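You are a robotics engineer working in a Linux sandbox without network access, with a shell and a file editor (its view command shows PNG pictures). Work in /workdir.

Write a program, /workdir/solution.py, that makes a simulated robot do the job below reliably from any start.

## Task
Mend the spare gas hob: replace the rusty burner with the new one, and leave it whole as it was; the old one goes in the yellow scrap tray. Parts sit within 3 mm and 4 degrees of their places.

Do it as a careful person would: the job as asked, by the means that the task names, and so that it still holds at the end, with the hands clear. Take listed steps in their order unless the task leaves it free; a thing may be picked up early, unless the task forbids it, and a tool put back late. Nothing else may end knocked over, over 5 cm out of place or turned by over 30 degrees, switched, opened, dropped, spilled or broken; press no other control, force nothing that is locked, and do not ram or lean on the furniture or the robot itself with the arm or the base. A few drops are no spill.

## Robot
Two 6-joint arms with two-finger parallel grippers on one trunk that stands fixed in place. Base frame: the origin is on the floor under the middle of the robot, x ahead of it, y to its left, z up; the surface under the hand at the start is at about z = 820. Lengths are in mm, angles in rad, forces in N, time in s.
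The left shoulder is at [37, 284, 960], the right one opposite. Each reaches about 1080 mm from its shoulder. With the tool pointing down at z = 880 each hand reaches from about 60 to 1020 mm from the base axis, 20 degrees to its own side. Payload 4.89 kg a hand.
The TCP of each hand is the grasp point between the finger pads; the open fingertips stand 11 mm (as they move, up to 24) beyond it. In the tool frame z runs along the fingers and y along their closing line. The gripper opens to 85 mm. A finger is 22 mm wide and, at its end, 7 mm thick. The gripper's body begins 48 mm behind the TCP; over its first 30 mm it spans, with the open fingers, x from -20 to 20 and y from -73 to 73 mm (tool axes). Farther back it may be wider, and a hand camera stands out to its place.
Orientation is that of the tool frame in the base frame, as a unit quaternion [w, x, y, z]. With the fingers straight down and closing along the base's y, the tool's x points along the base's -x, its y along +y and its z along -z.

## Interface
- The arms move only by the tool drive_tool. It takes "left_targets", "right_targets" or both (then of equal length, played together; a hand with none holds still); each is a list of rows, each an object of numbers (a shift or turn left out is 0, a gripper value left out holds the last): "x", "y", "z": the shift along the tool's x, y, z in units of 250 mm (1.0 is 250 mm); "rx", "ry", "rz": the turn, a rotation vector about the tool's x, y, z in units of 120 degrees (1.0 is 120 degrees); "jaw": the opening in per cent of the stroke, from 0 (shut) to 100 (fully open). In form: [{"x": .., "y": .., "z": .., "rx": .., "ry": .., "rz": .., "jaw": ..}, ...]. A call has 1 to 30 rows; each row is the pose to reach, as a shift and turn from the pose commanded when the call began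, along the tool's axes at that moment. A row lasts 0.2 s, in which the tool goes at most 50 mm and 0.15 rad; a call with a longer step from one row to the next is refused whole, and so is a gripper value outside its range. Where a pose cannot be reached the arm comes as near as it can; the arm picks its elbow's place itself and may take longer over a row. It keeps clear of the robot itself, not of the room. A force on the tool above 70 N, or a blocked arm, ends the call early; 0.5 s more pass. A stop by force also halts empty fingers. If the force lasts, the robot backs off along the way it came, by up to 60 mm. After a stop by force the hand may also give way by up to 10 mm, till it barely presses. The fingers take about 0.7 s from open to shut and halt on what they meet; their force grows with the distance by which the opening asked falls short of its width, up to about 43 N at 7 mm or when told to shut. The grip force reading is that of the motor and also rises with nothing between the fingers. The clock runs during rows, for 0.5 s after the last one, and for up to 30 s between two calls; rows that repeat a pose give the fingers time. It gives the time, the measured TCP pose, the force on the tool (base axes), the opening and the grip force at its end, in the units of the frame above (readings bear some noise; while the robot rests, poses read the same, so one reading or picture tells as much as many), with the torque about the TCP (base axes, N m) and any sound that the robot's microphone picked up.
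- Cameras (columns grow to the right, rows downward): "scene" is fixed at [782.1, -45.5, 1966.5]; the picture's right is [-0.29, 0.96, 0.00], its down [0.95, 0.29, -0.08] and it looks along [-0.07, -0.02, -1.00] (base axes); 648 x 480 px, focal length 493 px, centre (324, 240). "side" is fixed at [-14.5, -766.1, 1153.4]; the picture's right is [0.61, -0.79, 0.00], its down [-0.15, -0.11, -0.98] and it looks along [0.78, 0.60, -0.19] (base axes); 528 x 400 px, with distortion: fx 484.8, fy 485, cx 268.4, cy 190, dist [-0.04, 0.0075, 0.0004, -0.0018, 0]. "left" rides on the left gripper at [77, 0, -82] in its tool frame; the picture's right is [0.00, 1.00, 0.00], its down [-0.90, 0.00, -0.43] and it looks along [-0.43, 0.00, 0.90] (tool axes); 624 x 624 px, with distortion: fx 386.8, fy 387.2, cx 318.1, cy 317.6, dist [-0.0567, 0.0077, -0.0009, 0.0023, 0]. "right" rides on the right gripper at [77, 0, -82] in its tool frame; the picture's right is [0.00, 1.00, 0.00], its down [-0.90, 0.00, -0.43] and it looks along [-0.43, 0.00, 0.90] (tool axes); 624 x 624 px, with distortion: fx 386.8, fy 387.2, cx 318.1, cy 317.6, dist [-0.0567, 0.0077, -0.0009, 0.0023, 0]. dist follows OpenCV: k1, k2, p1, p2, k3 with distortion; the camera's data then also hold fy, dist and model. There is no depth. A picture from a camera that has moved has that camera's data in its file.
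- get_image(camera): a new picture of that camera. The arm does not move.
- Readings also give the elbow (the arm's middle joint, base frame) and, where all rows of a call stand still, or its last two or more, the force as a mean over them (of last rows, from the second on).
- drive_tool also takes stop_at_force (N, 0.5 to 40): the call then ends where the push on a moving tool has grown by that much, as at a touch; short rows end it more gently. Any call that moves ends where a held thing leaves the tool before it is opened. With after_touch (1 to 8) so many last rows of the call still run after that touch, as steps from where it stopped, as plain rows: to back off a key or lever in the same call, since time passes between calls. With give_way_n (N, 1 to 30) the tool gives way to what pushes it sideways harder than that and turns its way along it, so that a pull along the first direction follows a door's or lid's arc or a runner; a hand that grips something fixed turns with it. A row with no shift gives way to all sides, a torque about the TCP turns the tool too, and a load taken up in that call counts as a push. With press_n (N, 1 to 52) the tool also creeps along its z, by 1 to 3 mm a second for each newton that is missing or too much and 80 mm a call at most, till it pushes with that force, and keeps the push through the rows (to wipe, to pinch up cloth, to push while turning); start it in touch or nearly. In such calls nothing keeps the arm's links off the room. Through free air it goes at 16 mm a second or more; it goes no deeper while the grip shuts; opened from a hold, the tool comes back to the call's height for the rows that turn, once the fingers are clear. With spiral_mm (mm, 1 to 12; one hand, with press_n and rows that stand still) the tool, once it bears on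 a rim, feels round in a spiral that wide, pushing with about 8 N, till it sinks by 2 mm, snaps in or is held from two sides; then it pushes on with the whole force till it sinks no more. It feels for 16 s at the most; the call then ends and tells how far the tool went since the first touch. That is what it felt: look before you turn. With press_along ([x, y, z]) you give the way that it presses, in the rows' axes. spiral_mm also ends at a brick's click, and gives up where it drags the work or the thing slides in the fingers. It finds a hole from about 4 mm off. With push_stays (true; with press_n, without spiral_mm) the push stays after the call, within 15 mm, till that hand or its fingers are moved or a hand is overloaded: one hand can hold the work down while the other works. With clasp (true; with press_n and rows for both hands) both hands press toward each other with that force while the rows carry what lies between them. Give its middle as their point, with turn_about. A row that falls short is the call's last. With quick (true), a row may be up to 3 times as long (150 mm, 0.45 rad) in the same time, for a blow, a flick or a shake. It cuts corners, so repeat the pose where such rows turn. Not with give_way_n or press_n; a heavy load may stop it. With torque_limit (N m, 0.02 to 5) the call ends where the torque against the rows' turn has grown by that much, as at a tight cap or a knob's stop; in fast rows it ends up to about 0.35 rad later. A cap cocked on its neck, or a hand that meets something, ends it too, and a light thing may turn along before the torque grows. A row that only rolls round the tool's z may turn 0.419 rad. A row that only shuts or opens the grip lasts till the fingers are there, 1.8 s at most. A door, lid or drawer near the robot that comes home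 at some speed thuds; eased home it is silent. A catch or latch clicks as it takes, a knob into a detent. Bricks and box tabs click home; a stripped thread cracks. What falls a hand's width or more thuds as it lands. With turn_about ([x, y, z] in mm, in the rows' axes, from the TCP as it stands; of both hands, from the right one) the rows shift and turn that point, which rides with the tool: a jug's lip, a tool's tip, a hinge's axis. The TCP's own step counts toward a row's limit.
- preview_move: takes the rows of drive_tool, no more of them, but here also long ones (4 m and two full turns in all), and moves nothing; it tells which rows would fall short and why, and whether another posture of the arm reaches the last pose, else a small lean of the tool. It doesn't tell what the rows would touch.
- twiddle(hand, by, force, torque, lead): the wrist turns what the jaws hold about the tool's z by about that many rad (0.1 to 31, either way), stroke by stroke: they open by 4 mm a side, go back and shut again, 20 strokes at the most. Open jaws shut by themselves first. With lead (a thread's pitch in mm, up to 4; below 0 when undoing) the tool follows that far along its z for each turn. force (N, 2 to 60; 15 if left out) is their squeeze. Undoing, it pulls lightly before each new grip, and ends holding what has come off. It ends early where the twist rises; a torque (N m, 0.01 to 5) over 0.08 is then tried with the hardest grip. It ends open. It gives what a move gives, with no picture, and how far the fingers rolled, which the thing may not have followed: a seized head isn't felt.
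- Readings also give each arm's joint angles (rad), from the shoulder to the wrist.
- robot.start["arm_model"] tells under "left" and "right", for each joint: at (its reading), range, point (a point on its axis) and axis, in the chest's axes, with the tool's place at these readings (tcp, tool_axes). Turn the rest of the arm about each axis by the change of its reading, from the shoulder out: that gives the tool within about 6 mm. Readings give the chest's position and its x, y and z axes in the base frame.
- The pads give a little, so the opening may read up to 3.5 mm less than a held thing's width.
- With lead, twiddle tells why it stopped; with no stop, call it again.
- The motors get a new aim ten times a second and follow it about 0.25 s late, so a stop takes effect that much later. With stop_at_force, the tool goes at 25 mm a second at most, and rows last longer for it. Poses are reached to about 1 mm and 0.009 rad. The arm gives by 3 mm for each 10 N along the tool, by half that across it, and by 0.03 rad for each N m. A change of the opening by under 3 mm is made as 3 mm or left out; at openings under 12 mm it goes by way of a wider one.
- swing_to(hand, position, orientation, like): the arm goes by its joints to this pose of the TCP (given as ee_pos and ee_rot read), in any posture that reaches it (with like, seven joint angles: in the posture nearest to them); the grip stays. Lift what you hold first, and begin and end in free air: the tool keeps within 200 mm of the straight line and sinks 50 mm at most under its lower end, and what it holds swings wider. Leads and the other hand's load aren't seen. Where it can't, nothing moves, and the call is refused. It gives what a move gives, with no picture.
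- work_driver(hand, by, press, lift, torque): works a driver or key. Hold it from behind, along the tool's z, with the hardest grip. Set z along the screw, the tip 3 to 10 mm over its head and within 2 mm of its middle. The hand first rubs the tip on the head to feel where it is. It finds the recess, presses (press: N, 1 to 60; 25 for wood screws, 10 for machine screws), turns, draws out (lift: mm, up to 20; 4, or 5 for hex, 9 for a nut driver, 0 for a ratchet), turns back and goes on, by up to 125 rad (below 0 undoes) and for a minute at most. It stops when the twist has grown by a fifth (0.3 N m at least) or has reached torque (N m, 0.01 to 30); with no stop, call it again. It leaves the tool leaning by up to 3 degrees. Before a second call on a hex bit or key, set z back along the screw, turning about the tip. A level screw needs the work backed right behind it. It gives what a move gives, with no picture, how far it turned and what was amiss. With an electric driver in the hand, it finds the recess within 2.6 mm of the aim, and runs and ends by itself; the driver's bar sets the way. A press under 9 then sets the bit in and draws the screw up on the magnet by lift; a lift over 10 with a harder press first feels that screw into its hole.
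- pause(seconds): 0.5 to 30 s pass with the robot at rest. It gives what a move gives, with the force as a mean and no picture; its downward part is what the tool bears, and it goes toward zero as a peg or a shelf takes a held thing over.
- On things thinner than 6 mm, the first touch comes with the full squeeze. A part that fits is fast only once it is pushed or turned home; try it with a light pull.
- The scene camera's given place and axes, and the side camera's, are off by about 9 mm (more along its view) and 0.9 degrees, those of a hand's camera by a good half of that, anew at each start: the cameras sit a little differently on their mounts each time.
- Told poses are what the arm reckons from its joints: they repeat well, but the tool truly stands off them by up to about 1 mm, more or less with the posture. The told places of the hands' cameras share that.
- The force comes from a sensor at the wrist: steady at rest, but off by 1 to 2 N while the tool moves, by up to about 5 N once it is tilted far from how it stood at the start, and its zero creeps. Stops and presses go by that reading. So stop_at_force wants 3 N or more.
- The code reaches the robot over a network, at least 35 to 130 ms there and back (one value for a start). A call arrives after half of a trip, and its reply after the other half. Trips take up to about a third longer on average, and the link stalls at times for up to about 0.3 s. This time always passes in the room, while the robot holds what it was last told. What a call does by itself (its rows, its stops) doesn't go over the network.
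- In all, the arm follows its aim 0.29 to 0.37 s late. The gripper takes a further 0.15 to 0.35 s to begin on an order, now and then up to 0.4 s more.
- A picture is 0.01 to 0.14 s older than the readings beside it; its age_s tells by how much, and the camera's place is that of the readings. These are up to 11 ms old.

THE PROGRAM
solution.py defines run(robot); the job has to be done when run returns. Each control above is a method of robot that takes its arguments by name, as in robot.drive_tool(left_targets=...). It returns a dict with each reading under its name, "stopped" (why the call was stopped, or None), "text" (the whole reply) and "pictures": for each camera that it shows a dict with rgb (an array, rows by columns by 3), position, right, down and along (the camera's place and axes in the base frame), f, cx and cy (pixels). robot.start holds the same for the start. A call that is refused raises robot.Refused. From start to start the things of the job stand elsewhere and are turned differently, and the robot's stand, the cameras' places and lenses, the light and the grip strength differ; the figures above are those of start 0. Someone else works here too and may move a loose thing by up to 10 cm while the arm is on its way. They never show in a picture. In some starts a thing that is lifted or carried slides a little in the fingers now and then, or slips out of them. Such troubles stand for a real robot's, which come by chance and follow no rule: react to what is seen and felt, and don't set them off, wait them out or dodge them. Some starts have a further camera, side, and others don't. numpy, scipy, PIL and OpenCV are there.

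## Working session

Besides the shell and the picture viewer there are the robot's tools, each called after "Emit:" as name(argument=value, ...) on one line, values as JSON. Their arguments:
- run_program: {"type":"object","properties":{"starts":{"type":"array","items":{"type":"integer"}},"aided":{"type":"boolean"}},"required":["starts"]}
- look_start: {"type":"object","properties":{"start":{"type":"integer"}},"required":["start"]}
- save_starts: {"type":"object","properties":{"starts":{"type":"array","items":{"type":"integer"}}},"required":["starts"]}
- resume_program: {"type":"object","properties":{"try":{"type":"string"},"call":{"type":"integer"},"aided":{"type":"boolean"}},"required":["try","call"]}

Start 0 reads:
clock: 0.0
left_ee_pos: [520.4, 206.9, 1112.7]
left_ee_rot: [0.0, 0.002, 1.0, 0.0]
left_force: [0.0, 0.0, 0.0]
left_moment: [0.0, 0.0, 0.0]
left_grip_width: 85.1
left_gripper_force: 0.0
left_joint angles: [0.166, -0.003, 0.0, 1.651, 1.648, 1.571, 0.164]
left_elbow: [56.8, 412.9, 1384.9]
right_ee_pos: [577.0, -311.9, 1190.5]
right_ee_rot: [0.0, 0.0, 1.0, 0.0]
right_force: [0.0, 0.0, 0.0]
right_moment: [0.0, 0.0, 0.0]
right_grip_width: 85.1
right_gripper_force: 0.1
right_joint angles: [-0.051, 0.052, 0.0, 1.396, 1.449, 1.571, -0.049]
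right_elbow: [82.2, -414.0, 1384.2]
chest position: [0.1, 0.1, 960.0]
chest axes: [[1.0, 0.0, 0.0], [0.0, 1.0, 0.0], [0.0, 0.0, 1.0]]
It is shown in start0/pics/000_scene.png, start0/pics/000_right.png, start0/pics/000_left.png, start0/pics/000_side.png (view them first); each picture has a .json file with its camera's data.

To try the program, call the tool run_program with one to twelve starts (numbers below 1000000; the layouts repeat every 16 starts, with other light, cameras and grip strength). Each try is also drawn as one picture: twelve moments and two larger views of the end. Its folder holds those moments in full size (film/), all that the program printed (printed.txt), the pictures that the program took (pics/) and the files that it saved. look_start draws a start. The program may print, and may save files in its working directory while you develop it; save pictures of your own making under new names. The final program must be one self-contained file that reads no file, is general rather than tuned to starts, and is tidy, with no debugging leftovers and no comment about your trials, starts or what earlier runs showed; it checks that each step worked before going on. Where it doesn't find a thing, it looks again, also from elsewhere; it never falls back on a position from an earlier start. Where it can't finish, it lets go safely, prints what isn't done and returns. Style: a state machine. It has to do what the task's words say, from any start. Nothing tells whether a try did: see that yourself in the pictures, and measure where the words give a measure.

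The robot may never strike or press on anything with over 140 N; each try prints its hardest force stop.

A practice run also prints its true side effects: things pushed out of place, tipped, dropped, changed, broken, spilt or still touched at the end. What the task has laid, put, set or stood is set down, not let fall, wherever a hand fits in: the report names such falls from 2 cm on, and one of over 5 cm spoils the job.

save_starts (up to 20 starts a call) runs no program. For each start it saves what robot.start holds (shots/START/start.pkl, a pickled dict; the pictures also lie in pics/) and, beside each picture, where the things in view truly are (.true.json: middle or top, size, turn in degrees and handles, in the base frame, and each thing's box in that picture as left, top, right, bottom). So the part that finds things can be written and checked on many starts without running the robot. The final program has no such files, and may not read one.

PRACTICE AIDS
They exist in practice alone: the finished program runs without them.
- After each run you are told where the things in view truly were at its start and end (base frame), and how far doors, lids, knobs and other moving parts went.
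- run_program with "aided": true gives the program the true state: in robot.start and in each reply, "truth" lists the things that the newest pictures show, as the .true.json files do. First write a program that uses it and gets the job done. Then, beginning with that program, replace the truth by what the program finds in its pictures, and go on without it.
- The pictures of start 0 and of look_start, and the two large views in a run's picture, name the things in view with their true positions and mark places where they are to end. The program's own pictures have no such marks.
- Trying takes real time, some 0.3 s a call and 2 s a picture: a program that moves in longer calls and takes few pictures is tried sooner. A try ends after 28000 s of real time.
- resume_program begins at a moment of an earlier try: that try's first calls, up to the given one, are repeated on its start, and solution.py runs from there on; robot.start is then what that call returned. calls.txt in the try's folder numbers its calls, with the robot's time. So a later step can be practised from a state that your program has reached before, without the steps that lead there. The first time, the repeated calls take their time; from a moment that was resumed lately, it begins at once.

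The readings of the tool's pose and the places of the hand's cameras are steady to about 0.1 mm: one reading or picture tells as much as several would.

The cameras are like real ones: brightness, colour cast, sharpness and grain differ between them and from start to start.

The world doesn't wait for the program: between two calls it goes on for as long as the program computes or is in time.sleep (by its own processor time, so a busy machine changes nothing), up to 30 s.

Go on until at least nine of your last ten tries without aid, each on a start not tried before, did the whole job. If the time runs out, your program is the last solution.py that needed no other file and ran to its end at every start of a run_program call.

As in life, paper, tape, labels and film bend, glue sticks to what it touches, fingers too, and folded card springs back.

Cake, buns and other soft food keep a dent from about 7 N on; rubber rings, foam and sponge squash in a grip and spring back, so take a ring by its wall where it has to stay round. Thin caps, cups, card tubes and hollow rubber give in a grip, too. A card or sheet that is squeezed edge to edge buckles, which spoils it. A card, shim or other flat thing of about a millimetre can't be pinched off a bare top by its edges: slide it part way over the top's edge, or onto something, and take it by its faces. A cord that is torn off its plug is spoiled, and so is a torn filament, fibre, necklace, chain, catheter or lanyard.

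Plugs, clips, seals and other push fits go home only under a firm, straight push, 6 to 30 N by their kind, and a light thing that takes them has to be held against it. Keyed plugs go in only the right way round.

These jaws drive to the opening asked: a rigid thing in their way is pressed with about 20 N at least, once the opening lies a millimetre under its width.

```bash
cd /workdir; ls -laR . | head -60; cat start0/pics/*.json; nproc; python3 -c "import cv2, scipy, numpy; print(cv2.__version__, scipy.__version__, numpy.__version__)"
```

```text
.:
total 16
drwxr-xr-x  4 agent agent 4096 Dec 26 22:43 .
drwxr-xr-x 22 root  root  4096 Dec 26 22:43 ..
drwxr-xr-x  2 agent agent 4096 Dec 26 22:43 pics
drwxr-xr-x  3 agent agent 4096 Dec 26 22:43 start0

./pics:
total 8
drwxr-xr-x 2 agent agent 4096 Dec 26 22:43 .
drwxr-xr-x 4 agent agent 4096 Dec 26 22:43 ..

./start0:
total 12
drwxr-xr-x 3 agent agent 4096 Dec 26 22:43 .
drwxr-xr-x 4 agent agent 4096 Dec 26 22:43 ..
drwxr-xr-x 2 agent agent 4096 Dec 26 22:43 pics

./start0/pics:
total 1788
drwxr-xr-x 2 agent agent   4096 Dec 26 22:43 .
drwxr-xr-x 3 agent agent   4096 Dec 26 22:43 ..
-rw-r--r-- 1 agent agent    272 Jan  1  1970 000_left.json
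-rw-r--r-- 1 agent agent 537643 Jan  1  1970 000_left.png
-rw-r--r-- 1 agent agent    271 Jan  1  1970 000_right.json
-rw-r--r-- 1 agent agent 462867 Jan  1  1970 000_right.png
-rw-r--r-- 1 agent agent    196 Jan  1  1970 000_scene.json
-rw-r--r-- 1 agent agent 514238 Jan  1  1970 000_scene.png
-rw-r--r-- 1 agent agent    273 Jan  1  1970 000_side.json
-rw-r--r-- 1 agent agent 281157 Jan  1  1970 000_side.png
{"position": [444.7, 207.1, 1194.6], "right": [0.0028, 1.0, 0.0002], "down": [0.9032, -0.0026, 0.4292], "along": [0.4292, -0.001, -0.9032], "f": 386.8, "cx": 318.1, "cy": 317.6, "fy": 387.2, "dist": [-0.0567, 0.0077, -0.0009, 0.0023, 0], "model": "radial", "age_s": 0.045}{"position": [500.8, -312.0, 1272.1], "right": [0.0006, 1.0, -0.0005], "down": [0.9028, -0.0004, 0.43], "along": [0.43, -0.0008, -0.9028], "f": 386.8, "cx": 318.1, "cy": 317.6, "fy": 387.2, "dist": [-0.0567, 0.0077, -0.0009, 0.0023, 0], "model": "radial", "age_s": 0.033}{"position": [782.1, -45.5, 1966.5], "right": [-0.2937, 0.9559, 0.0], "down": [0.9532, 0.2929, -0.0755], "along": [-0.0722, -0.0222, -0.9971], "f": 492.8, "cx": 324.0, "cy": 240.0, "age_s": 0.094}{"position": [-14.5, -766.1, 1153.4], "right": [0.6143, -0.789, 0.0], "down": [-0.1467, -0.1142, -0.9826], "along": [0.7753, 0.6036, -0.1859], "f": 484.8, "cx": 268.4, "cy": 190.0, "fy": 485.0, "dist": [-0.04, 0.0075, 0.0004, -0.0018, 0], "model": "radial", "age_s": 0.085}2
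4.12.0 1.16.1 2.3.5
```

View /workdir/start0/pics/000_scene.png

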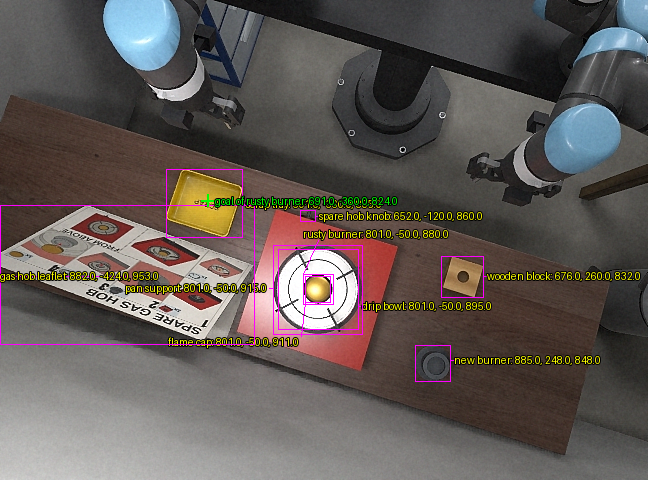

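View /workdir/start0/pics/000_right.png

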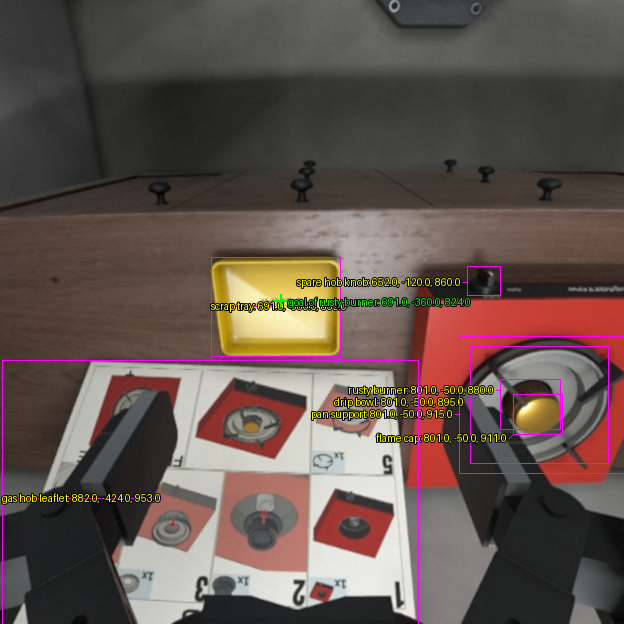

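View /workdir/start0/pics/000_left.png

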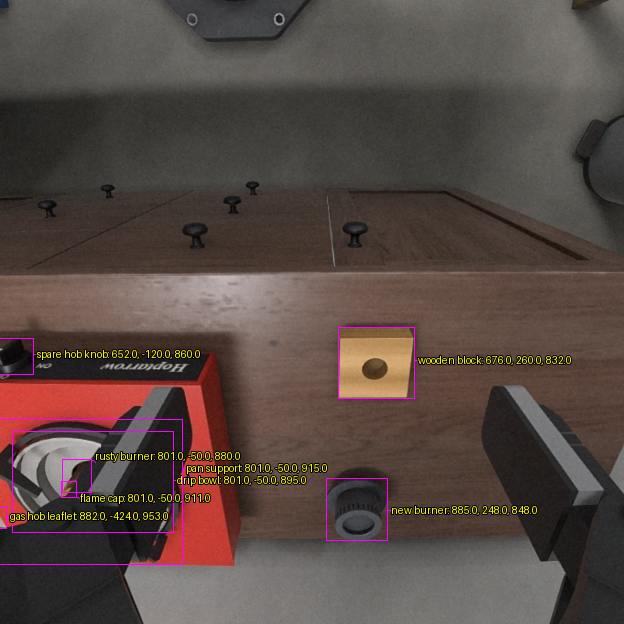

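View /workdir/start0/pics/000_side.png

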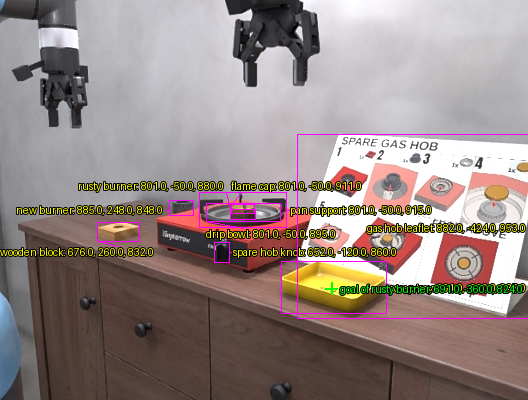

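Emit:
save_starts(starts=[0,1,2,3,4,5,6,7,8,9,10,11,12,13,14,15])

```text
shots/0: start.pkl, pics/000_scene.true.json, pics/000_right.true.json, pics/000_left.true.json, pics/000_side.true.json
shots/1: start.pkl, pics/000_scene.true.json, pics/000_right.true.json, pics/000_left.true.json, pics/000_side.true.json
shots/2: start.pkl, pics/000_scene.true.json, pics/000_right.true.json, pics/000_left.true.json, pics/000_side.true.json
shots/3: start.pkl, pics/000_scene.true.json, pics/000_right.true.json, pics/000_left.true.json, pics/000_side.true.json
shots/4: start.pkl, pics/000_scene.true.json, pics/000_right.true.json, pics/000_left.true.json, pics/000_side.true.json
shots/5: start.pkl, pics/000_scene.true.json, pics/000_right.true.json, pics/000_left.true.json, pics/000_side.true.json
shots/6: start.pkl, pics/000_scene.true.json, pics/000_right.true.json, pics/000_left.true.json, pics/000_side.true.json
shots/7: start.pkl, pics/000_scene.true.json, pics/000_right.true.json, pics/000_left.true.json, pics/000_side.true.json
shots/8: start.pkl, pics/000_scene.true.json, pics/000_right.true.json, pics/000_left.true.json, pics/000_side.true.json
shots/9: start.pkl, pics/000_scene.true.json, pics/000_right.true.json, pics/000_left.true.json, pics/000_side.true.json
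shots/10: start.pkl, pics/000_scene.true.json, pics/000_right.true.json, pics/000_left.true.json, pics/000_side.true.json
shots/11: start.pkl, pics/000_scene.true.json, pics/000_right.true.json, pics/000_left.true.json, pics/000_side.true.json
shots/12: start.pkl, pics/000_scene.true.json, pics/000_right.true.json, pics/000_left.true.json, pics/000_side.true.json
shots/13: start.pkl, pics/000_scene.true.json, pics/000_right.true.json, pics/000_left.true.json, pics/000_side.true.json
shots/14: start.pkl, pics/000_scene.true.json, pics/000_right.true.json, pics/000_left.true.json, pics/000_side.true.json
shots/15: start.pkl, pics/000_scene.true.json, pics/000_right.true.json, pics/000_left.true.json, pics/000_side.true.json
```

```bash
cd /workdir; ls shots/0 shots/0/pics; cat shots/0/pics/000_scene.true.json; echo; python3 -c "
import pickle
d=pickle.load(open('shots/0/start.pkl','rb'))
for k,v in d.items():
    if k=='pictures':
        for c,p in v.items(): print(c,{kk:(vv if kk!='rgb' else vv.shape) for kk,vv in p.items()})
    else: print(k,repr(v))
"
```

```text
shots/0:
pics
start.pkl

shots/0/pics:
000_left.json
000_left.png
000_left.true.json
000_right.json
000_right.png
000_right.true.json
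000_scene.json
000_scene.png
000_scene.true.json
000_side.json
000_side.png
000_side.true.json
{"time_s": 0.0, "things": [{"name": "new burner", "centre": [885.0, 248.0, 848.0], "size": [80.0, 80.0, 57.0], "yaw": 116.0, "tilt": 0, "foot_top_z": [820.0, 877.0], "box": [415, 345, 450, 381]}, {"name": "drip bowl", "centre": [801.0, -50.0, 895.0], "size": [172.0, 172.0, 25.0], "yaw": -90.0, "tilt": 0, "foot_top_z": [883.0, 908.0], "box": [278, 249, 358, 329]}, {"name": "flame cap", "centre": [801.0, -50.0, 911.0], "size": [54.0, 54.0, 16.0], "yaw": -90.0, "tilt": 0, "foot_top_z": [903.0, 920.0], "box": [305, 276, 330, 302]}, {"name": "pan support", "centre": [801.0, -50.0, 915.0], "size": [192.0, 192.0, 41.0], "yaw": -90.0, "tilt": 0, "foot_top_z": [895.0, 936.0], "box": [273, 245, 362, 334]}, {"name": "rusty burner", "centre": [801.0, -50.0, 880.0], "size": [80.0, 80.0, 57.0], "yaw": -90.0, "tilt": 0, "foot_top_z": [852.0, 909.0], "box": [303, 274, 333, 304]}, {"name": "yellow scrap tray", "top": [691.0, -360.0, 824.0], "size": [136.0, 110.0], "yaw": -90.0}, {"name": "wooden block", "centre": [676.0, 260.0, 832.0], "size": [75.0, 75.0, 24.0], "yaw": -90.0, "tilt": 0, "foot_top_z": [820.0, 844.0], "box": [441, 256, 483, 297]}, {"name": "scrap tray", "centre": [691.0, -360.0, 835.0], "size": [150.0, 125.0, 30.0], "yaw": -90.0, "tilt": 0, "foot_top_z": [820.0, 850.0], "box": [166, 169, 242, 237]}, {"name": "spare hob knob", "centre": [652.0, -120.0, 860.0], "moves": "turns", "axis": [-1.0, 0.0, 0.0], "pivot": [660.0, -120.0, 860.0], "now": 0.0, "shut_open": [0.0, 90.0], "box": [300, 210, 315, 221]}, {"name": "gas hob leaflet", "centre": [882.0, -424.0, 953.0], "size": [420.0, 193.0, 265.0], "yaw": -92.0, "tilt": 0, "foot_top_z": [820.0, 1085.0], "box": [0, 205, 254, 344]}]}
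stopped None
text 'clock: 0.0\nleft_ee_pos: [520.4, 206.9, 1112.7]\nleft_ee_rot: [0.0, 0.002, 1.0, 0.0]\nleft_force: [0.0, 0.0, 0.0]\nleft_moment: [0.0, 0.0, 0.0]\nleft_grip_width: 85.1\nleft_gripper_force: 0.0\nleft_joint angles: [0.166, -0.003, 0.0, 1.651, 1.648, 1.571, 0.164]\nleft_elbow: [56.8, 412.9, 1384.9]\nright_ee_pos: [577.0, -311.9, 1190.5]\nright_ee_rot: [0.0, 0.0, 1.0, 0.0]\nright_force: [0.0, 0.0, 0.0]\nright_moment: [0.0, 0.0, 0.0]\nright_grip_width: 85.1\nright_gripper_force: 0.1\nright_joint angles: [-0.051, 0.052, 0.0, 1.396, 1.449, 1.571, -0.049]\nright_elbow: [82.2, -414.0, 1384.2]\nchest position: [0.1, 0.1, 960.0]\nchest axes: [[1.0, 0.0, 0.0], [0.0, 1.0, 0.0], [0.0, 0.0, 1.0]]'
clock 0.0
left_ee_pos [520.4, 206.9, 1112.7]
left_ee_rot [0.0, 0.002, 1.0, 0.0]
left_force [0.0, 0.0, 0.0]
left_moment [0.0, 0.0, 0.0]
left_grip_width 85.1
left_gripper_force 0.0
left_joint angles [0.166, -0.003, 0.0, 1.651, 1.648, 1.571, 0.164]
left_elbow [56.8, 412.9, 1384.9]
right_ee_pos [577.0, -311.9, 1190.5]
right_ee_rot [0.0, 0.0, 1.0, 0.0]
right_force [0.0, 0.0, 0.0]
right_moment [0.0, 0.0, 0.0]
right_grip_width 85.1
right_gripper_force 0.1
right_joint angles [-0.051, 0.052, 0.0, 1.396, 1.449, 1.571, -0.049]
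right_elbow [82.2, -414.0, 1384.2]
chest position [0.1, 0.1, 960.0]
chest axes [[1.0, 0.0, 0.0], [0.0, 1.0, 0.0], [0.0, 0.0, 1.0]]
scene {'position': array([ 782.1,  -45.5, 1966.5]), 'right': array([-0.2937,  0.9559,  0.    ]), 'down': array([ 0.9532,  0.2929, -0.0755]), 'along': array([-0.0722, -0.0222, -0.9971]), 'f': 492.8, 'cx': 324.0, 'cy': 240.0, 'age_s': 0.094, 'rgb': (480, 648, 3)}
right {'position': array([ 500.8, -312. , 1272.1]), 'right': array([ 6.e-04,  1.e+00, -5.e-04]), 'down': array([ 9.028e-01, -4.000e-04,  4.300e-01]), 'along': array([ 4.300e-01, -8.000e-04, -9.028e-01]), 'f': 386.8, 'cx': 318.1, 'cy': 317.6, 'fy': 387.2, 'dist': array([-0.0567,  0.0077, -0.0009,  0.0023,  0.    ]), 'model': 'radial', 'age_s': 0.033, 'rgb': (624, 624, 3)}
left {'position': array([ 444.7,  207.1, 1194.6]), 'right': array([2.8e-03, 1.0e+00, 2.0e-04]), 'down': array([ 0.9032, -0.0026,  0.4292]), 'along': array([ 0.4292, -0.001 , -0.9032]), 'f': 386.8, 'cx': 318.1, 'cy': 317.6, 'fy': 387.2, 'dist': array([-0.0567,  0.0077, -0.0009,  0.0023,  0.    ]), 'model': 'radial', 'age_s': 0.045, 'rgb': (624, 624, 3)}
side {'position': array([ -14.5, -766.1, 1153.4]), 'right': array([ 0.6143, -0.789 ,  0.    ]), 'down': array([-0.1467, -0.1142, -0.9826]), 'along': array([ 0.7753,  0.6036, -0.1859]), 'f': 484.8, 'cx': 268.4, 'cy': 190.0, 'fy': 485.0, 'dist': array([-0.04  ,  0.0075,  0.0004, -0.0018,  0.    ]), 'model': 'radial', 'age_s': 0.085, 'rgb': (400, 528, 3)}
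arm_model {'left': {'at': [0.16668, -0.00332, 0.0, 1.65091, 1.64707, 1.57149, 0.16389], 'range': [[-2.96706, 2.96706], [-1.65806, 1.95477], [0.0, 0.0], [0.03491, 2.86234], [-1.15192, 4.76475], [-2.96706, 2.96706], [-3.05433, 3.05433]], 'point': [[60.0, 420.0, 0.0], [37.1, 283.9, 0.0], [37.1, 283.9, 0.0], [57.5, 413.3, 425.0], [442.9, 348.5, 394.9], [421.8, 223.3, 394.9], [520.4, 206.8, 294.9]], 'axis': [[0.0, 0.0, -1.0], [0.1659, 0.9862, 0.0], [0.0, 0.0, 0.0], [0.1659, 0.9862, 0.0], [-0.1659, -0.9862, 0.0], [0.9862, -0.1659, -0.0005], [0.0004, -0.0007, 1.0]], 'slides': [False, False, False, False, False, False, False], 'tcp': [520.4, 206.9, 152.8], 'tool_axes': [[-1.0, 0.0028, 0.0004], [0.0028, 1.0, 0.0007], [-0.0004, 0.0007, -1.0]]}, 'right': {'at': [-0.05027, 0.05149, 0.0, 1.39591, 1.4481, 1.57097, -0.04974], 'range': [[-2.96706, 2.96706], [-1.65806, 1.95477], [0.0, 0.0], [0.03491, 2.86234], [-1.15192, 4.76475], [-2.96706, 2.96706], [-3.05433, 3.05433]], 'point': [[60.0, -420.0, 0.0], [66.9, -282.2, 0.0], [66.9, -282.2, 0.0], [82.2, -414.1, 424.4], [470.8, -433.6, 472.7], [477.1, -306.8, 472.7], [577.1, -311.8, 372.8]], 'axis': [[0.0, 0.0, 1.0], [0.0502, 0.9987, 0.0], [0.0, 0.0, 0.0], [0.0502, 0.9987, 0.0], [-0.0502, -0.9987, 0.0], [-0.9987, 0.0502, -0.0006], [0.0006, -0.0003, -1.0]], 'slides': [False, False, False, False, False, False, False], 'tcp': [577.2, -311.9, 230.7], 'tool_axes': [[-1.0, 0.0005, -0.0006], [0.0005, 1.0, -0.0003], [0.0006, -0.0003, -1.0]]}}
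```

```bash
cd /workdir; python3 -c "
import json,pickle,glob,os
for s in range(16):
    d=pickle.load(open(f'shots/{s}/start.pkl','rb'))
    print('---',s,list(d['pictures']),d['left_ee_pos'],d['right_ee_pos'],d['left_ee_rot'],d['right_ee_rot'],d['chest position'],d['chest axes'])
    p=d['pictures']['scene']; print('   scene',p['position'],p['along'],p['f'],p['rgb'].shape,p.get('dist'), 'hand', d['pictures']['left']['rgb'].shape, d['pictures']['left']['f'])
    t=json.load(open(f'shots/{s}/pics/000_scene.true.json'))
    for o in t['things']:
        print('   ',o['name'],o.get('centre',o.get('top')),o.get('size'),o.get('yaw'),o.get('foot_top_z'))
"
python3 -c "
from PIL import Image
import numpy as np
for part in range(2):
    W=Image.new('RGB',(648*3,480*3))
    for i in range(8):
        s=part*8+i
        im=Image.open(f'/workdir/shots/{s}/pics/000_scene.png').resize((648,480))
        W.paste(im,((i%3)*648,(i//3)*480))
    W.save(f'/tmp/sc{part}.png')
"
```

```text
--- 0 ['scene', 'right', 'left', 'side'] [520.4, 206.9, 1112.7] [577.0, -311.9, 1190.5] [0.0, 0.002, 1.0, 0.0] [0.0, 0.0, 1.0, 0.0] [0.1, 0.1, 960.0] [[1.0, 0.0, 0.0], [0.0, 1.0, 0.0], [0.0, 0.0, 1.0]]
   scene [ 782.1  -45.5 1966.5] [-0.0722 -0.0222 -0.9971] 492.8 (480, 648, 3) None hand (624, 624, 3) 386.8
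    new burner [885.0, 248.0, 848.0] [80.0, 80.0, 57.0] 116.0 [820.0, 877.0]
    drip bowl [801.0, -50.0, 895.0] [172.0, 172.0, 25.0] -90.0 [883.0, 908.0]
    flame cap [801.0, -50.0, 911.0] [54.0, 54.0, 16.0] -90.0 [903.0, 920.0]
    pan support [801.0, -50.0, 915.0] [192.0, 192.0, 41.0] -90.0 [895.0, 936.0]
    rusty burner [801.0, -50.0, 880.0] [80.0, 80.0, 57.0] -90.0 [852.0, 909.0]
    yellow scrap tray [691.0, -360.0, 824.0] [136.0, 110.0] -90.0 None
    wooden block [676.0, 260.0, 832.0] [75.0, 75.0, 24.0] -90.0 [820.0, 844.0]
    scrap tray [691.0, -360.0, 835.0] [150.0, 125.0, 30.0] -90.0 [820.0, 850.0]
    spare hob knob [652.0, -120.0, 860.0] None None None
    gas hob leaflet [882.0, -424.0, 953.0] [420.0, 193.0, 265.0] -92.0 [820.0, 1085.0]
--- 1 ['scene', 'right', 'left', 'side'] [467.5, 80.6, 1170.7] [578.8, -417.3, 1122.4] [0.0, 0.0, 1.0, 0.0] [0.0, 0.0, 1.0, 0.0] [0.0, 0.0, 960.0] [[1.0, 0.0, 0.0], [0.0, 1.0, 0.0], [0.0, 0.0, 1.0]]
   scene [ 511.6   -4.2 1853.4] [ 0.1462 -0.2734 -0.9507] 410.7 (480, 648, 3) None hand (624, 624, 3) 386.8
    new burner [640.0, 56.0, 848.0] [80.0, 80.0, 57.0] 2.0 [820.0, 877.0]
    drip bowl [801.0, -150.0, 895.0] [172.0, 172.0, 25.0] -90.0 [883.0, 908.0]
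    flame cap [801.0, -150.0, 911.0] [54.0, 54.0, 16.0] -90.0 [903.0, 920.0]
    pan support [801.0, -150.0, 915.0] [192.0, 192.0, 41.0] -90.0 [895.0, 936.0]
    rusty burner [801.0, -150.0, 880.0] [80.0, 80.0, 57.0] -90.0 [852.0, 909.0]
    yellow scrap tray [691.0, -460.0, 824.0] [136.0, 110.0] -90.0 None
    scrap tray [691.0, -460.0, 835.0] [150.0, 125.0, 30.0] -90.0 [820.0, 850.0]
    spare hob knob [652.0, -220.0, 860.0] None None None
    gas hob leaflet [888.0, -562.0, 953.0] [420.0, 193.0, 265.0] -87.0 [820.0, 1085.0]
    wooden block [676.0, 160.0, 832.0] [75.0, 75.0, 24.0] -90.0 [820.0, 844.0]
    spare gas hob [801.0, -150.0, 857.0] [280.0, 280.0, 75.0] -90.0 [820.0, 895.0]
--- 2 ['scene', 'right', 'left', 'side'] [470.7, 57.5, 1115.4] [549.6, -378.6, 1170.5] [-0.001, -0.001, 1.0, -0.001] [0.001, -0.001, 1.0, -0.002] [0.1, 0.1, 959.9] [[1.0, 0.0, 0.0], [0.0, 1.0, 0.0], [0.0, 0.0, 1.0]]
   scene [ 412.7 -455.9 1857.2] [ 0.4508  0.1394 -0.8817] 576.4 (480, 648, 3) None hand (624, 624, 3) 386.8
    new burner [741.0, 52.0, 848.0] [80.0, 80.0, 57.0] 89.0 [820.0, 877.0]
    drip bowl [901.0, -150.0, 895.0] [172.0, 172.0, 25.0] -90.0 [883.0, 908.0]
    flame cap [901.0, -150.0, 911.0] [54.0, 54.0, 16.0] -90.0 [903.0, 920.0]
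    pan support [901.0, -150.0, 915.0] [192.0, 192.0, 41.0] -90.0 [895.0, 936.0]
    rusty burner [901.0, -150.0, 880.0] [80.0, 80.0, 57.0] -90.0 [852.0, 909.0]
    yellow scrap tray [791.0, -460.0, 824.0] [136.0, 110.0] -90.0 None
    spare hob knob [752.0, -220.0, 860.0] None None None
    scrap tray [791.0, -460.0, 835.0] [150.0, 125.0, 30.0] -90.0 [820.0, 850.0]
    wooden block [776.0, 160.0, 832.0] [75.0, 75.0, 24.0] -90.0 [820.0, 844.0]
--- 3 ['scene', 'right', 'left', 'side'] [519.7, 210.0, 1120.9] [506.3, -238.8, 1189.7] [0.0, 0.0, 1.0, 0.0] [0.0, -0.002, 1.0, -0.001] [0.1, -0.2, 960.0] [[1.0, 0.0, 0.0], [0.0, 1.0, 0.0], [0.0, 0.0, 1.0]]
   scene [ 596.1 -412.6 1886.1] [ 0.1811  0.2386 -0.9541] 495.4 (480, 648, 3) None hand (624, 624, 3) 386.8
    new burner [773.0, 183.0, 854.0] [80.0, 80.0, 57.0] -58.0 [826.0, 883.0]
    drip bowl [801.0, -50.0, 895.0] [172.0, 172.0, 25.0] -90.0 [883.0, 908.0]
    flame cap [801.0, -50.0, 911.0] [54.0, 54.0, 16.0] -90.0 [903.0, 920.0]
    pan support [801.0, -50.0, 915.0] [192.0, 192.0, 41.0] -90.0 [895.0, 936.0]
    rusty burner [801.0, -50.0, 880.0] [80.0, 80.0, 57.0] -90.0 [852.0, 909.0]
    yellow scrap tray [691.0, -360.0, 824.0] [136.0, 110.0] -90.0 None
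    spare hob knob [652.0, -120.0, 860.0] None None None
    wooden block [773.0, 183.0, 832.0] [75.0, 75.0, 24.0] -58.0 [820.0, 844.0]
    scrap tray [691.0, -360.0, 835.0] [150.0, 125.0, 30.0] -90.0 [820.0, 850.0]
--- 4 ['scene', 'right', 'left', 'side'] [558.6, 241.2, 1137.9] [471.6, -303.8, 1104.1] [0.0, 0.0, 1.0, 0.0] [0.0, 0.0, 1.0, 0.0] [-0.0, 0.1, 960.2] [[1.0, 0.0, 0.0], [0.0, 1.0, 0.0], [0.0, 0.0, 1.0]]
   scene [ 429.   -35.  1889.9] [ 0.2902 -0.1105 -0.9506] 589.5 (480, 648, 3) None hand (624, 624, 3) 386.8
    new burner [790.0, 173.0, 848.0] [80.0, 80.0, 57.0] 107.0 [820.0, 877.0]
    drip bowl [801.0, -50.0, 895.0] [172.0, 172.0, 25.0] -90.0 [883.0, 908.0]
    flame cap [801.0, -50.0, 911.0] [54.0, 54.0, 16.0] -90.0 [903.0, 920.0]
    pan support [801.0, -50.0, 915.0] [192.0, 192.0, 41.0] -90.0 [895.0, 936.0]
    rusty burner [801.0, -50.0, 880.0] [80.0, 80.0, 57.0] -90.0 [852.0, 909.0]
    yellow scrap tray [691.0, -360.0, 824.0] [136.0, 110.0] -90.0 None
    wooden block [676.0, 260.0, 832.0] [75.0, 75.0, 24.0] -90.0 [820.0, 844.0]
    spare hob knob [652.0, -120.0, 860.0] None None None
    scrap tray [691.0, -360.0, 835.0] [150.0, 125.0, 30.0] -90.0 [820.0, 850.0]
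--- 5 ['scene', 'right', 'left', 'side'] [551.9, 96.2, 1098.3] [498.2, -257.3, 1175.8] [0.0, 0.0, 1.0, 0.0] [0.0, 0.001, 1.0, 0.0] [0.1, 0.0, 959.8] [[1.0, 0.0, 0.0], [0.0, 1.0, 0.0], [0.0, 0.0, 1.0]]
   scene [ 374.6 -158.1 1904.6] [ 0.4184 -0.0526 -0.9067] 551.4 (480, 648, 3) None hand (624, 624, 3) 386.8
    new burner [779.0, 195.0, 854.0] [80.0, 80.0, 57.0] -117.0 [826.0, 883.0]
    drip bowl [851.0, -150.0, 895.0] [172.0, 172.0, 25.0] -90.0 [883.0, 908.0]
    flame cap [851.0, -150.0, 911.0] [54.0, 54.0, 16.0] -90.0 [903.0, 920.0]
    pan support [851.0, -150.0, 915.0] [192.0, 192.0, 41.0] -90.0 [895.0, 936.0]
    rusty burner [851.0, -150.0, 880.0] [80.0, 80.0, 57.0] -90.0 [852.0, 909.0]
    yellow scrap tray [741.0, -460.0, 824.0] [136.0, 110.0] -90.0 None
    wooden block [779.0, 195.0, 832.0] [75.0, 75.0, 24.0] -117.0 [820.0, 844.0]
    spare hob knob [702.0, -220.0, 860.0] None None None
--- 6 ['scene', 'right', 'left', 'side'] [616.3, 186.6, 1104.5] [496.6, -260.6, 1155.8] [0.0, 0.0, 1.0, 0.0] [0.0, 0.0, 1.0, 0.0] [0.0, 0.1, 959.9] [[1.0, 0.0, 0.0], [0.0, 1.0, 0.0], [0.0, 0.0, 1.0]]
   scene [ 347.3  -19.4 1876. ] [ 0.3986 -0.1164 -0.9097] 629.3 (480, 648, 3) None hand (624, 624, 3) 386.8
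    new burner [868.0, 185.0, 848.0] [80.0, 80.0, 57.0] -127.0 [820.0, 877.0]
    drip bowl [801.0, -50.0, 895.0] [172.0, 172.0, 25.0] -90.0 [883.0, 908.0]
    flame cap [801.0, -50.0, 911.0] [54.0, 54.0, 16.0] -90.0 [903.0, 920.0]
    pan support [801.0, -50.0, 915.0] [192.0, 192.0, 41.0] -90.0 [895.0, 936.0]
    rusty burner [801.0, -50.0, 880.0] [80.0, 80.0, 57.0] -90.0 [852.0, 909.0]
    yellow scrap tray [691.0, -360.0, 824.0] [136.0, 110.0] -90.0 None
    wooden block [676.0, 260.0, 832.0] [75.0, 75.0, 24.0] -90.0 [820.0, 844.0]
    spare hob knob [652.0, -120.0, 860.0] None None None
    spare gas hob [801.0, -50.0, 857.0] [280.0, 280.0, 75.0] -90.0 [820.0, 895.0]
    scrap tray [691.0, -360.0, 835.0] [150.0, 125.0, 30.0] -90.0 [820.0, 850.0]
--- 7 ['scene', 'right', 'left', 'side'] [453.4, 139.9, 1186.9] [590.1, -356.7, 1154.6] [0.001, 0.001, 1.0, 0.0] [0.0, 0.0, 1.0, 0.0] [0.1, 0.0, 960.0] [[1.0, 0.0, 0.0], [0.0, 1.0, 0.0], [0.0, 0.0, 1.0]]
   scene [ 528.1  216.9 2172.2] [ 0.1102 -0.3143 -0.9429] 621.5 (480, 648, 3) None hand (624, 624, 3) 386.8
    new burner [736.0, 168.0, 854.0] [80.0, 80.0, 57.0] -94.0 [826.0, 883.0]
    drip bowl [801.0, -50.0, 895.0] [172.0, 172.0, 25.0] -90.0 [883.0, 908.0]
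    flame cap [801.0, -50.0, 911.0] [54.0, 54.0, 16.0] -90.0 [903.0, 920.0]
    pan support [801.0, -50.0, 915.0] [192.0, 192.0, 41.0] -90.0 [895.0, 936.0]
    rusty burner [801.0, -50.0, 880.0] [80.0, 80.0, 57.0] -90.0 [852.0, 909.0]
    yellow scrap tray [691.0, -360.0, 824.0] [136.0, 110.0] -90.0 None
    scrap tray [691.0, -360.0, 835.0] [150.0, 125.0, 30.0] -90.0 [820.0, 850.0]
    spare hob knob [652.0, -120.0, 860.0] None None None
    gas hob leaflet [883.0, -435.0, 953.0] [420.0, 193.0, 265.0] -88.0 [820.0, 1085.0]
--- 8 ['scene', 'right', 'left', 'side'] [531.7, 177.6, 1120.5] [489.2, -273.7, 1171.6] [0.0, 0.0, 1.0, 0.0] [0.0, 0.0, 1.0, 0.0] [0.1, -0.0, 960.1] [[1.0, 0.0, 0.0], [0.0, 1.0, 0.0], [0.0, 0.0, 1.0]]
   scene [ 590.3 -335.4 1895.1] [ 0.1622  0.1087 -0.9808] 512.2 (480, 648, 3) None hand (624, 624, 3) 386.8
    new burner [785.0, 175.0, 848.0] [80.0, 80.0, 57.0] 12.0 [820.0, 877.0]
    drip bowl [801.0, -50.0, 895.0] [172.0, 172.0, 25.0] -90.0 [883.0, 908.0]
    flame cap [801.0, -50.0, 911.0] [54.0, 54.0, 16.0] -90.0 [903.0, 920.0]
    pan support [801.0, -50.0, 915.0] [192.0, 192.0, 41.0] -90.0 [895.0, 936.0]
    rusty burner [801.0, -50.0, 880.0] [80.0, 80.0, 57.0] -90.0 [852.0, 909.0]
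    yellow scrap tray [691.0, -360.0, 824.0] [136.0, 110.0] -90.0 None
    wooden block [676.0, 260.0, 832.0] [75.0, 75.0, 24.0] -90.0 [820.0, 844.0]
    spare hob knob [652.0, -120.0, 860.0] None None None
    scrap tray [691.0, -360.0, 835.0] [150.0, 125.0, 30.0] -90.0 [820.0, 850.0]
    spare gas hob [801.0, -50.0, 857.0] [280.0, 280.0, 75.0] -90.0 [820.0, 895.0]
--- 9 ['scene', 'right', 'left', 'side'] [540.2, 150.1, 1171.5] [503.8, -245.7, 1179.9] [0.0, 0.0, 1.0, -0.001] [0.0, 0.0, 1.0, 0.0] [0.1, 0.1, 960.1] [[1.0, 0.0, 0.0], [0.0, 1.0, 0.0], [0.0, 0.0, 1.0]]
   scene [ 768.3 -346.3 1931.9] [-0.068   0.0951 -0.9931] 394.4 (480, 648, 3) None hand (624, 624, 3) 386.8
    new burner [794.0, 177.0, 854.0] [80.0, 80.0, 57.0] -84.0 [826.0, 883.0]
    drip bowl [851.0, -100.0, 895.0] [172.0, 172.0, 25.0] -90.0 [883.0, 908.0]
    flame cap [851.0, -100.0, 911.0] [54.0, 54.0, 16.0] -90.0 [903.0, 920.0]
    pan support [851.0, -100.0, 915.0] [192.0, 192.0, 41.0] -90.0 [895.0, 936.0]
    rusty burner [851.0, -100.0, 880.0] [80.0, 80.0, 57.0] -90.0 [852.0, 909.0]
    yellow scrap tray [741.0, -410.0, 824.0] [136.0, 110.0] -90.0 None
    spare hob knob [702.0, -170.0, 860.0] None None None
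    wooden block [794.0, 177.0, 832.0] [75.0, 75.0, 24.0] -84.0 [820.0, 844.0]
--- 10 ['scene', 'right', 'left', 'side'] [517.6, 214.6, 1146.0] [534.5, -347.7, 1168.3] [-0.001, 0.001, 1.0, 0.001] [0.0, 0.0, 1.0, 0.0] [0.1, 0.1, 959.9] [[1.0, 0.0, 0.0], [0.0, 1.0, 0.0], [0.0, 0.0, 1.0]]
   scene [ 182.5 -294.  2177.8] [ 0.3893  0.0671 -0.9187] 659.4 (480, 648, 3) None hand (624, 624, 3) 386.8
    new burner [807.0, 180.0, 848.0] [80.0, 80.0, 57.0] -174.0 [820.0, 877.0]
    drip bowl [801.0, -50.0, 895.0] [172.0, 172.0, 25.0] -90.0 [883.0, 908.0]
    flame cap [801.0, -50.0, 911.0] [54.0, 54.0, 16.0] -90.0 [903.0, 920.0]
    pan support [801.0, -50.0, 915.0] [192.0, 192.0, 41.0] -90.0 [895.0, 936.0]
    rusty burner [801.0, -50.0, 880.0] [80.0, 80.0, 57.0] -90.0 [852.0, 909.0]
    yellow scrap tray [691.0, -360.0, 824.0] [136.0, 110.0] -90.0 None
    wooden block [676.0, 260.0, 832.0] [75.0, 75.0, 24.0] -90.0 [820.0, 844.0]
    scrap tray [691.0, -360.0, 835.0] [150.0, 125.0, 30.0] -90.0 [820.0, 850.0]
    spare hob knob [652.0, -120.0, 860.0] None None None
    gas hob leaflet [885.0, -453.0, 953.0] [420.0, 193.0, 265.0] -86.0 [820.0, 1085.0]
--- 11 ['scene', 'right', 'left', 'side'] [523.5, 200.9, 1091.8] [588.8, -327.0, 1095.4] [0.0, 0.0, 1.0, 0.001] [0.001, 0.001, 1.0, 0.0] [-0.0, 0.0, 960.0] [[1.0, 0.0, 0.0], [0.0, 1.0, 0.0], [0.0, 0.0, 1.0]]
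   scene [ 334.8 -215.7 1895.3] [ 0.3549  0.0274 -0.9345] 564.4 (480, 648, 3) None hand (624, 624, 3) 386.8
    new burner [829.0, 200.0, 848.0] [80.0, 80.0, 57.0] -105.0 [820.0, 877.0]
    drip bowl [801.0, -50.0, 895.0] [172.0, 172.0, 25.0] -90.0 [883.0, 908.0]
    flame cap [801.0, -50.0, 911.0] [54.0, 54.0, 16.0] -90.0 [903.0, 920.0]
    pan support [801.0, -50.0, 915.0] [192.0, 192.0, 41.0] -90.0 [895.0, 936.0]
    rusty burner [801.0, -50.0, 880.0] [80.0, 80.0, 57.0] -90.0 [852.0, 909.0]
    yellow scrap tray [691.0, -360.0, 824.0] [136.0, 110.0] -90.0 None
    scrap tray [691.0, -360.0, 835.0] [150.0, 125.0, 30.0] -90.0 [820.0, 850.0]
    wooden block [676.0, 260.0, 832.0] [75.0, 75.0, 24.0] -90.0 [820.0, 844.0]
    spare hob knob [652.0, -120.0, 860.0] None None None
    gas hob leaflet [878.0, -474.0, 953.0] [420.0, 193.0, 265.0] -90.0 [820.0, 1085.0]
    spare gas hob [801.0, -50.0, 857.0] [280.0, 280.0, 75.0] -90.0 [820.0, 895.0]
--- 12 ['scene', 'right', 'left', 'side'] [548.1, 117.1, 1114.7] [490.2, -389.0, 1195.7] [0.0, 0.0, 1.0, 0.0] [0.001, 0.0, 1.0, -0.001] [-0.2, -0.2, 959.8] [[1.0, 0.0, 0.0], [0.0, 1.0, 0.0], [0.0, 0.0, 1.0]]
   scene [ 558.9 -457.9 1942.5] [ 0.2125  0.1667 -0.9628] 483.1 (480, 648, 3) None hand (624, 624, 3) 386.8
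    new burner [921.0, 82.0, 848.0] [80.0, 80.0, 57.0] -104.0 [820.0, 877.0]
    drip bowl [801.0, -150.0, 895.0] [172.0, 172.0, 25.0] -90.0 [883.0, 908.0]
    flame cap [801.0, -150.0, 911.0] [54.0, 54.0, 16.0] -90.0 [903.0, 920.0]
    pan support [801.0, -150.0, 915.0] [192.0, 192.0, 41.0] -90.0 [895.0, 936.0]
    rusty burner [801.0, -150.0, 880.0] [80.0, 80.0, 57.0] -90.0 [852.0, 909.0]
    yellow scrap tray [691.0, -460.0, 824.0] [136.0, 110.0] -90.0 None
    wooden block [676.0, 160.0, 832.0] [75.0, 75.0, 24.0] -90.0 [820.0, 844.0]
    spare hob knob [652.0, -220.0, 860.0] None None None
    scrap tray [691.0, -460.0, 835.0] [150.0, 125.0, 30.0] -90.0 [820.0, 850.0]
    spare gas hob [801.0, -150.0, 857.0] [280.0, 280.0, 75.0] -90.0 [820.0, 895.0]
--- 13 ['scene', 'right', 'left', 'side'] [543.6, 136.9, 1143.3] [516.4, -217.6, 1161.6] [0.0, 0.0, 1.0, 0.0] [0.0, 0.0, 1.0, 0.0] [0.0, -0.0, 960.0] [[1.0, 0.0, 0.0], [0.0, 1.0, 0.0], [0.0, 0.0, 1.0]]
   scene [ 584.8 -189.6 1914.8] [ 0.1949  0.018  -0.9807] 476.9 (480, 648, 3) None hand (624, 624, 3) 386.8
    new burner [807.0, 150.0, 854.0] [80.0, 80.0, 57.0] -86.0 [826.0, 883.0]
    drip bowl [801.0, -50.0, 895.0] [172.0, 172.0, 25.0] -90.0 [883.0, 908.0]
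    flame cap [801.0, -50.0, 911.0] [54.0, 54.0, 16.0] -90.0 [903.0, 920.0]
    pan support [801.0, -50.0, 915.0] [192.0, 192.0, 41.0] -90.0 [895.0, 936.0]
    rusty burner [801.0, -50.0, 880.0] [80.0, 80.0, 57.0] -90.0 [852.0, 909.0]
    yellow scrap tray [691.0, -360.0, 824.0] [136.0, 110.0] -90.0 None
    spare hob knob [652.0, -120.0, 860.0] None None None
    scrap tray [691.0, -360.0, 835.0] [150.0, 125.0, 30.0] -90.0 [820.0, 850.0]
    wooden block [807.0, 150.0, 832.0] [75.0, 75.0, 24.0] -86.0 [820.0, 844.0]
    spare gas hob [801.0, -50.0, 857.0] [280.0, 280.0, 75.0] -90.0 [820.0, 895.0]
--- 14 ['scene', 'right', 'left', 'side'] [526.5, 192.1, 1106.5] [483.1, -284.8, 1179.6] [0.0, 0.0, 1.0, 0.0] [0.0, 0.0, 1.0, 0.0] [-0.0, -0.0, 960.0] [[1.0, 0.0, 0.0], [0.0, 1.0, 0.0], [0.0, 0.0, 1.0]]
   scene [ 428.5   34.7 1904.2] [ 0.346  -0.173  -0.9221] 613.4 (480, 648, 3) None hand (624, 624, 3) 386.8
    new burner [855.0, 215.0, 848.0] [80.0, 80.0, 57.0] 160.0 [820.0, 877.0]
    drip bowl [801.0, -50.0, 895.0] [172.0, 172.0, 25.0] -90.0 [883.0, 908.0]
    flame cap [801.0, -50.0, 911.0] [54.0, 54.0, 16.0] -90.0 [903.0, 920.0]
    pan support [801.0, -50.0, 915.0] [192.0, 192.0, 41.0] -90.0 [895.0, 936.0]
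    rusty burner [801.0, -50.0, 880.0] [80.0, 80.0, 57.0] -90.0 [852.0, 909.0]
    yellow scrap tray [691.0, -360.0, 824.0] [136.0, 110.0] -90.0 None
    wooden block [676.0, 260.0, 832.0] [75.0, 75.0, 24.0] -90.0 [820.0, 844.0]
    spare hob knob [652.0, -120.0, 860.0] None None None
    scrap tray [691.0, -360.0, 835.0] [150.0, 125.0, 30.0] -90.0 [820.0, 850.0]
    spare gas hob [801.0, -50.0, 857.0] [280.0, 280.0, 75.0] -90.0 [820.0, 895.0]
--- 15 ['scene', 'right', 'left', 'side'] [459.4, 118.4, 1194.1] [489.2, -336.7, 1183.6] [0.0, 0.0, 1.0, 0.0] [0.001, 0.0, 1.0, 0.0] [-0.0, -0.0, 960.0] [[1.0, 0.0, 0.0], [0.0, 1.0, 0.0], [0.0, 0.0, 1.0]]
   scene [ 755.9  -42.8 1970. ] [-0.109  -0.1449 -0.9834] 352.0 (480, 648, 3) None hand (624, 624, 3) 386.8
    new burner [914.0, 187.0, 848.0] [80.0, 80.0, 57.0] -137.0 [820.0, 877.0]
    drip bowl [851.0, -100.0, 895.0] [172.0, 172.0, 25.0] -90.0 [883.0, 908.0]
    flame cap [851.0, -100.0, 911.0] [54.0, 54.0, 16.0] -90.0 [903.0, 920.0]
    pan support [851.0, -100.0, 915.0] [192.0, 192.0, 41.0] -90.0 [895.0, 936.0]
    rusty burner [851.0, -100.0, 880.0] [80.0, 80.0, 57.0] -90.0 [852.0, 909.0]
    yellow scrap tray [741.0, -410.0, 824.0] [136.0, 110.0] -90.0 None
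    spare hob knob [702.0, -170.0, 860.0] None None None
    scrap tray [741.0, -410.0, 835.0] [150.0, 125.0, 30.0] -90.0 [820.0, 850.0]
```

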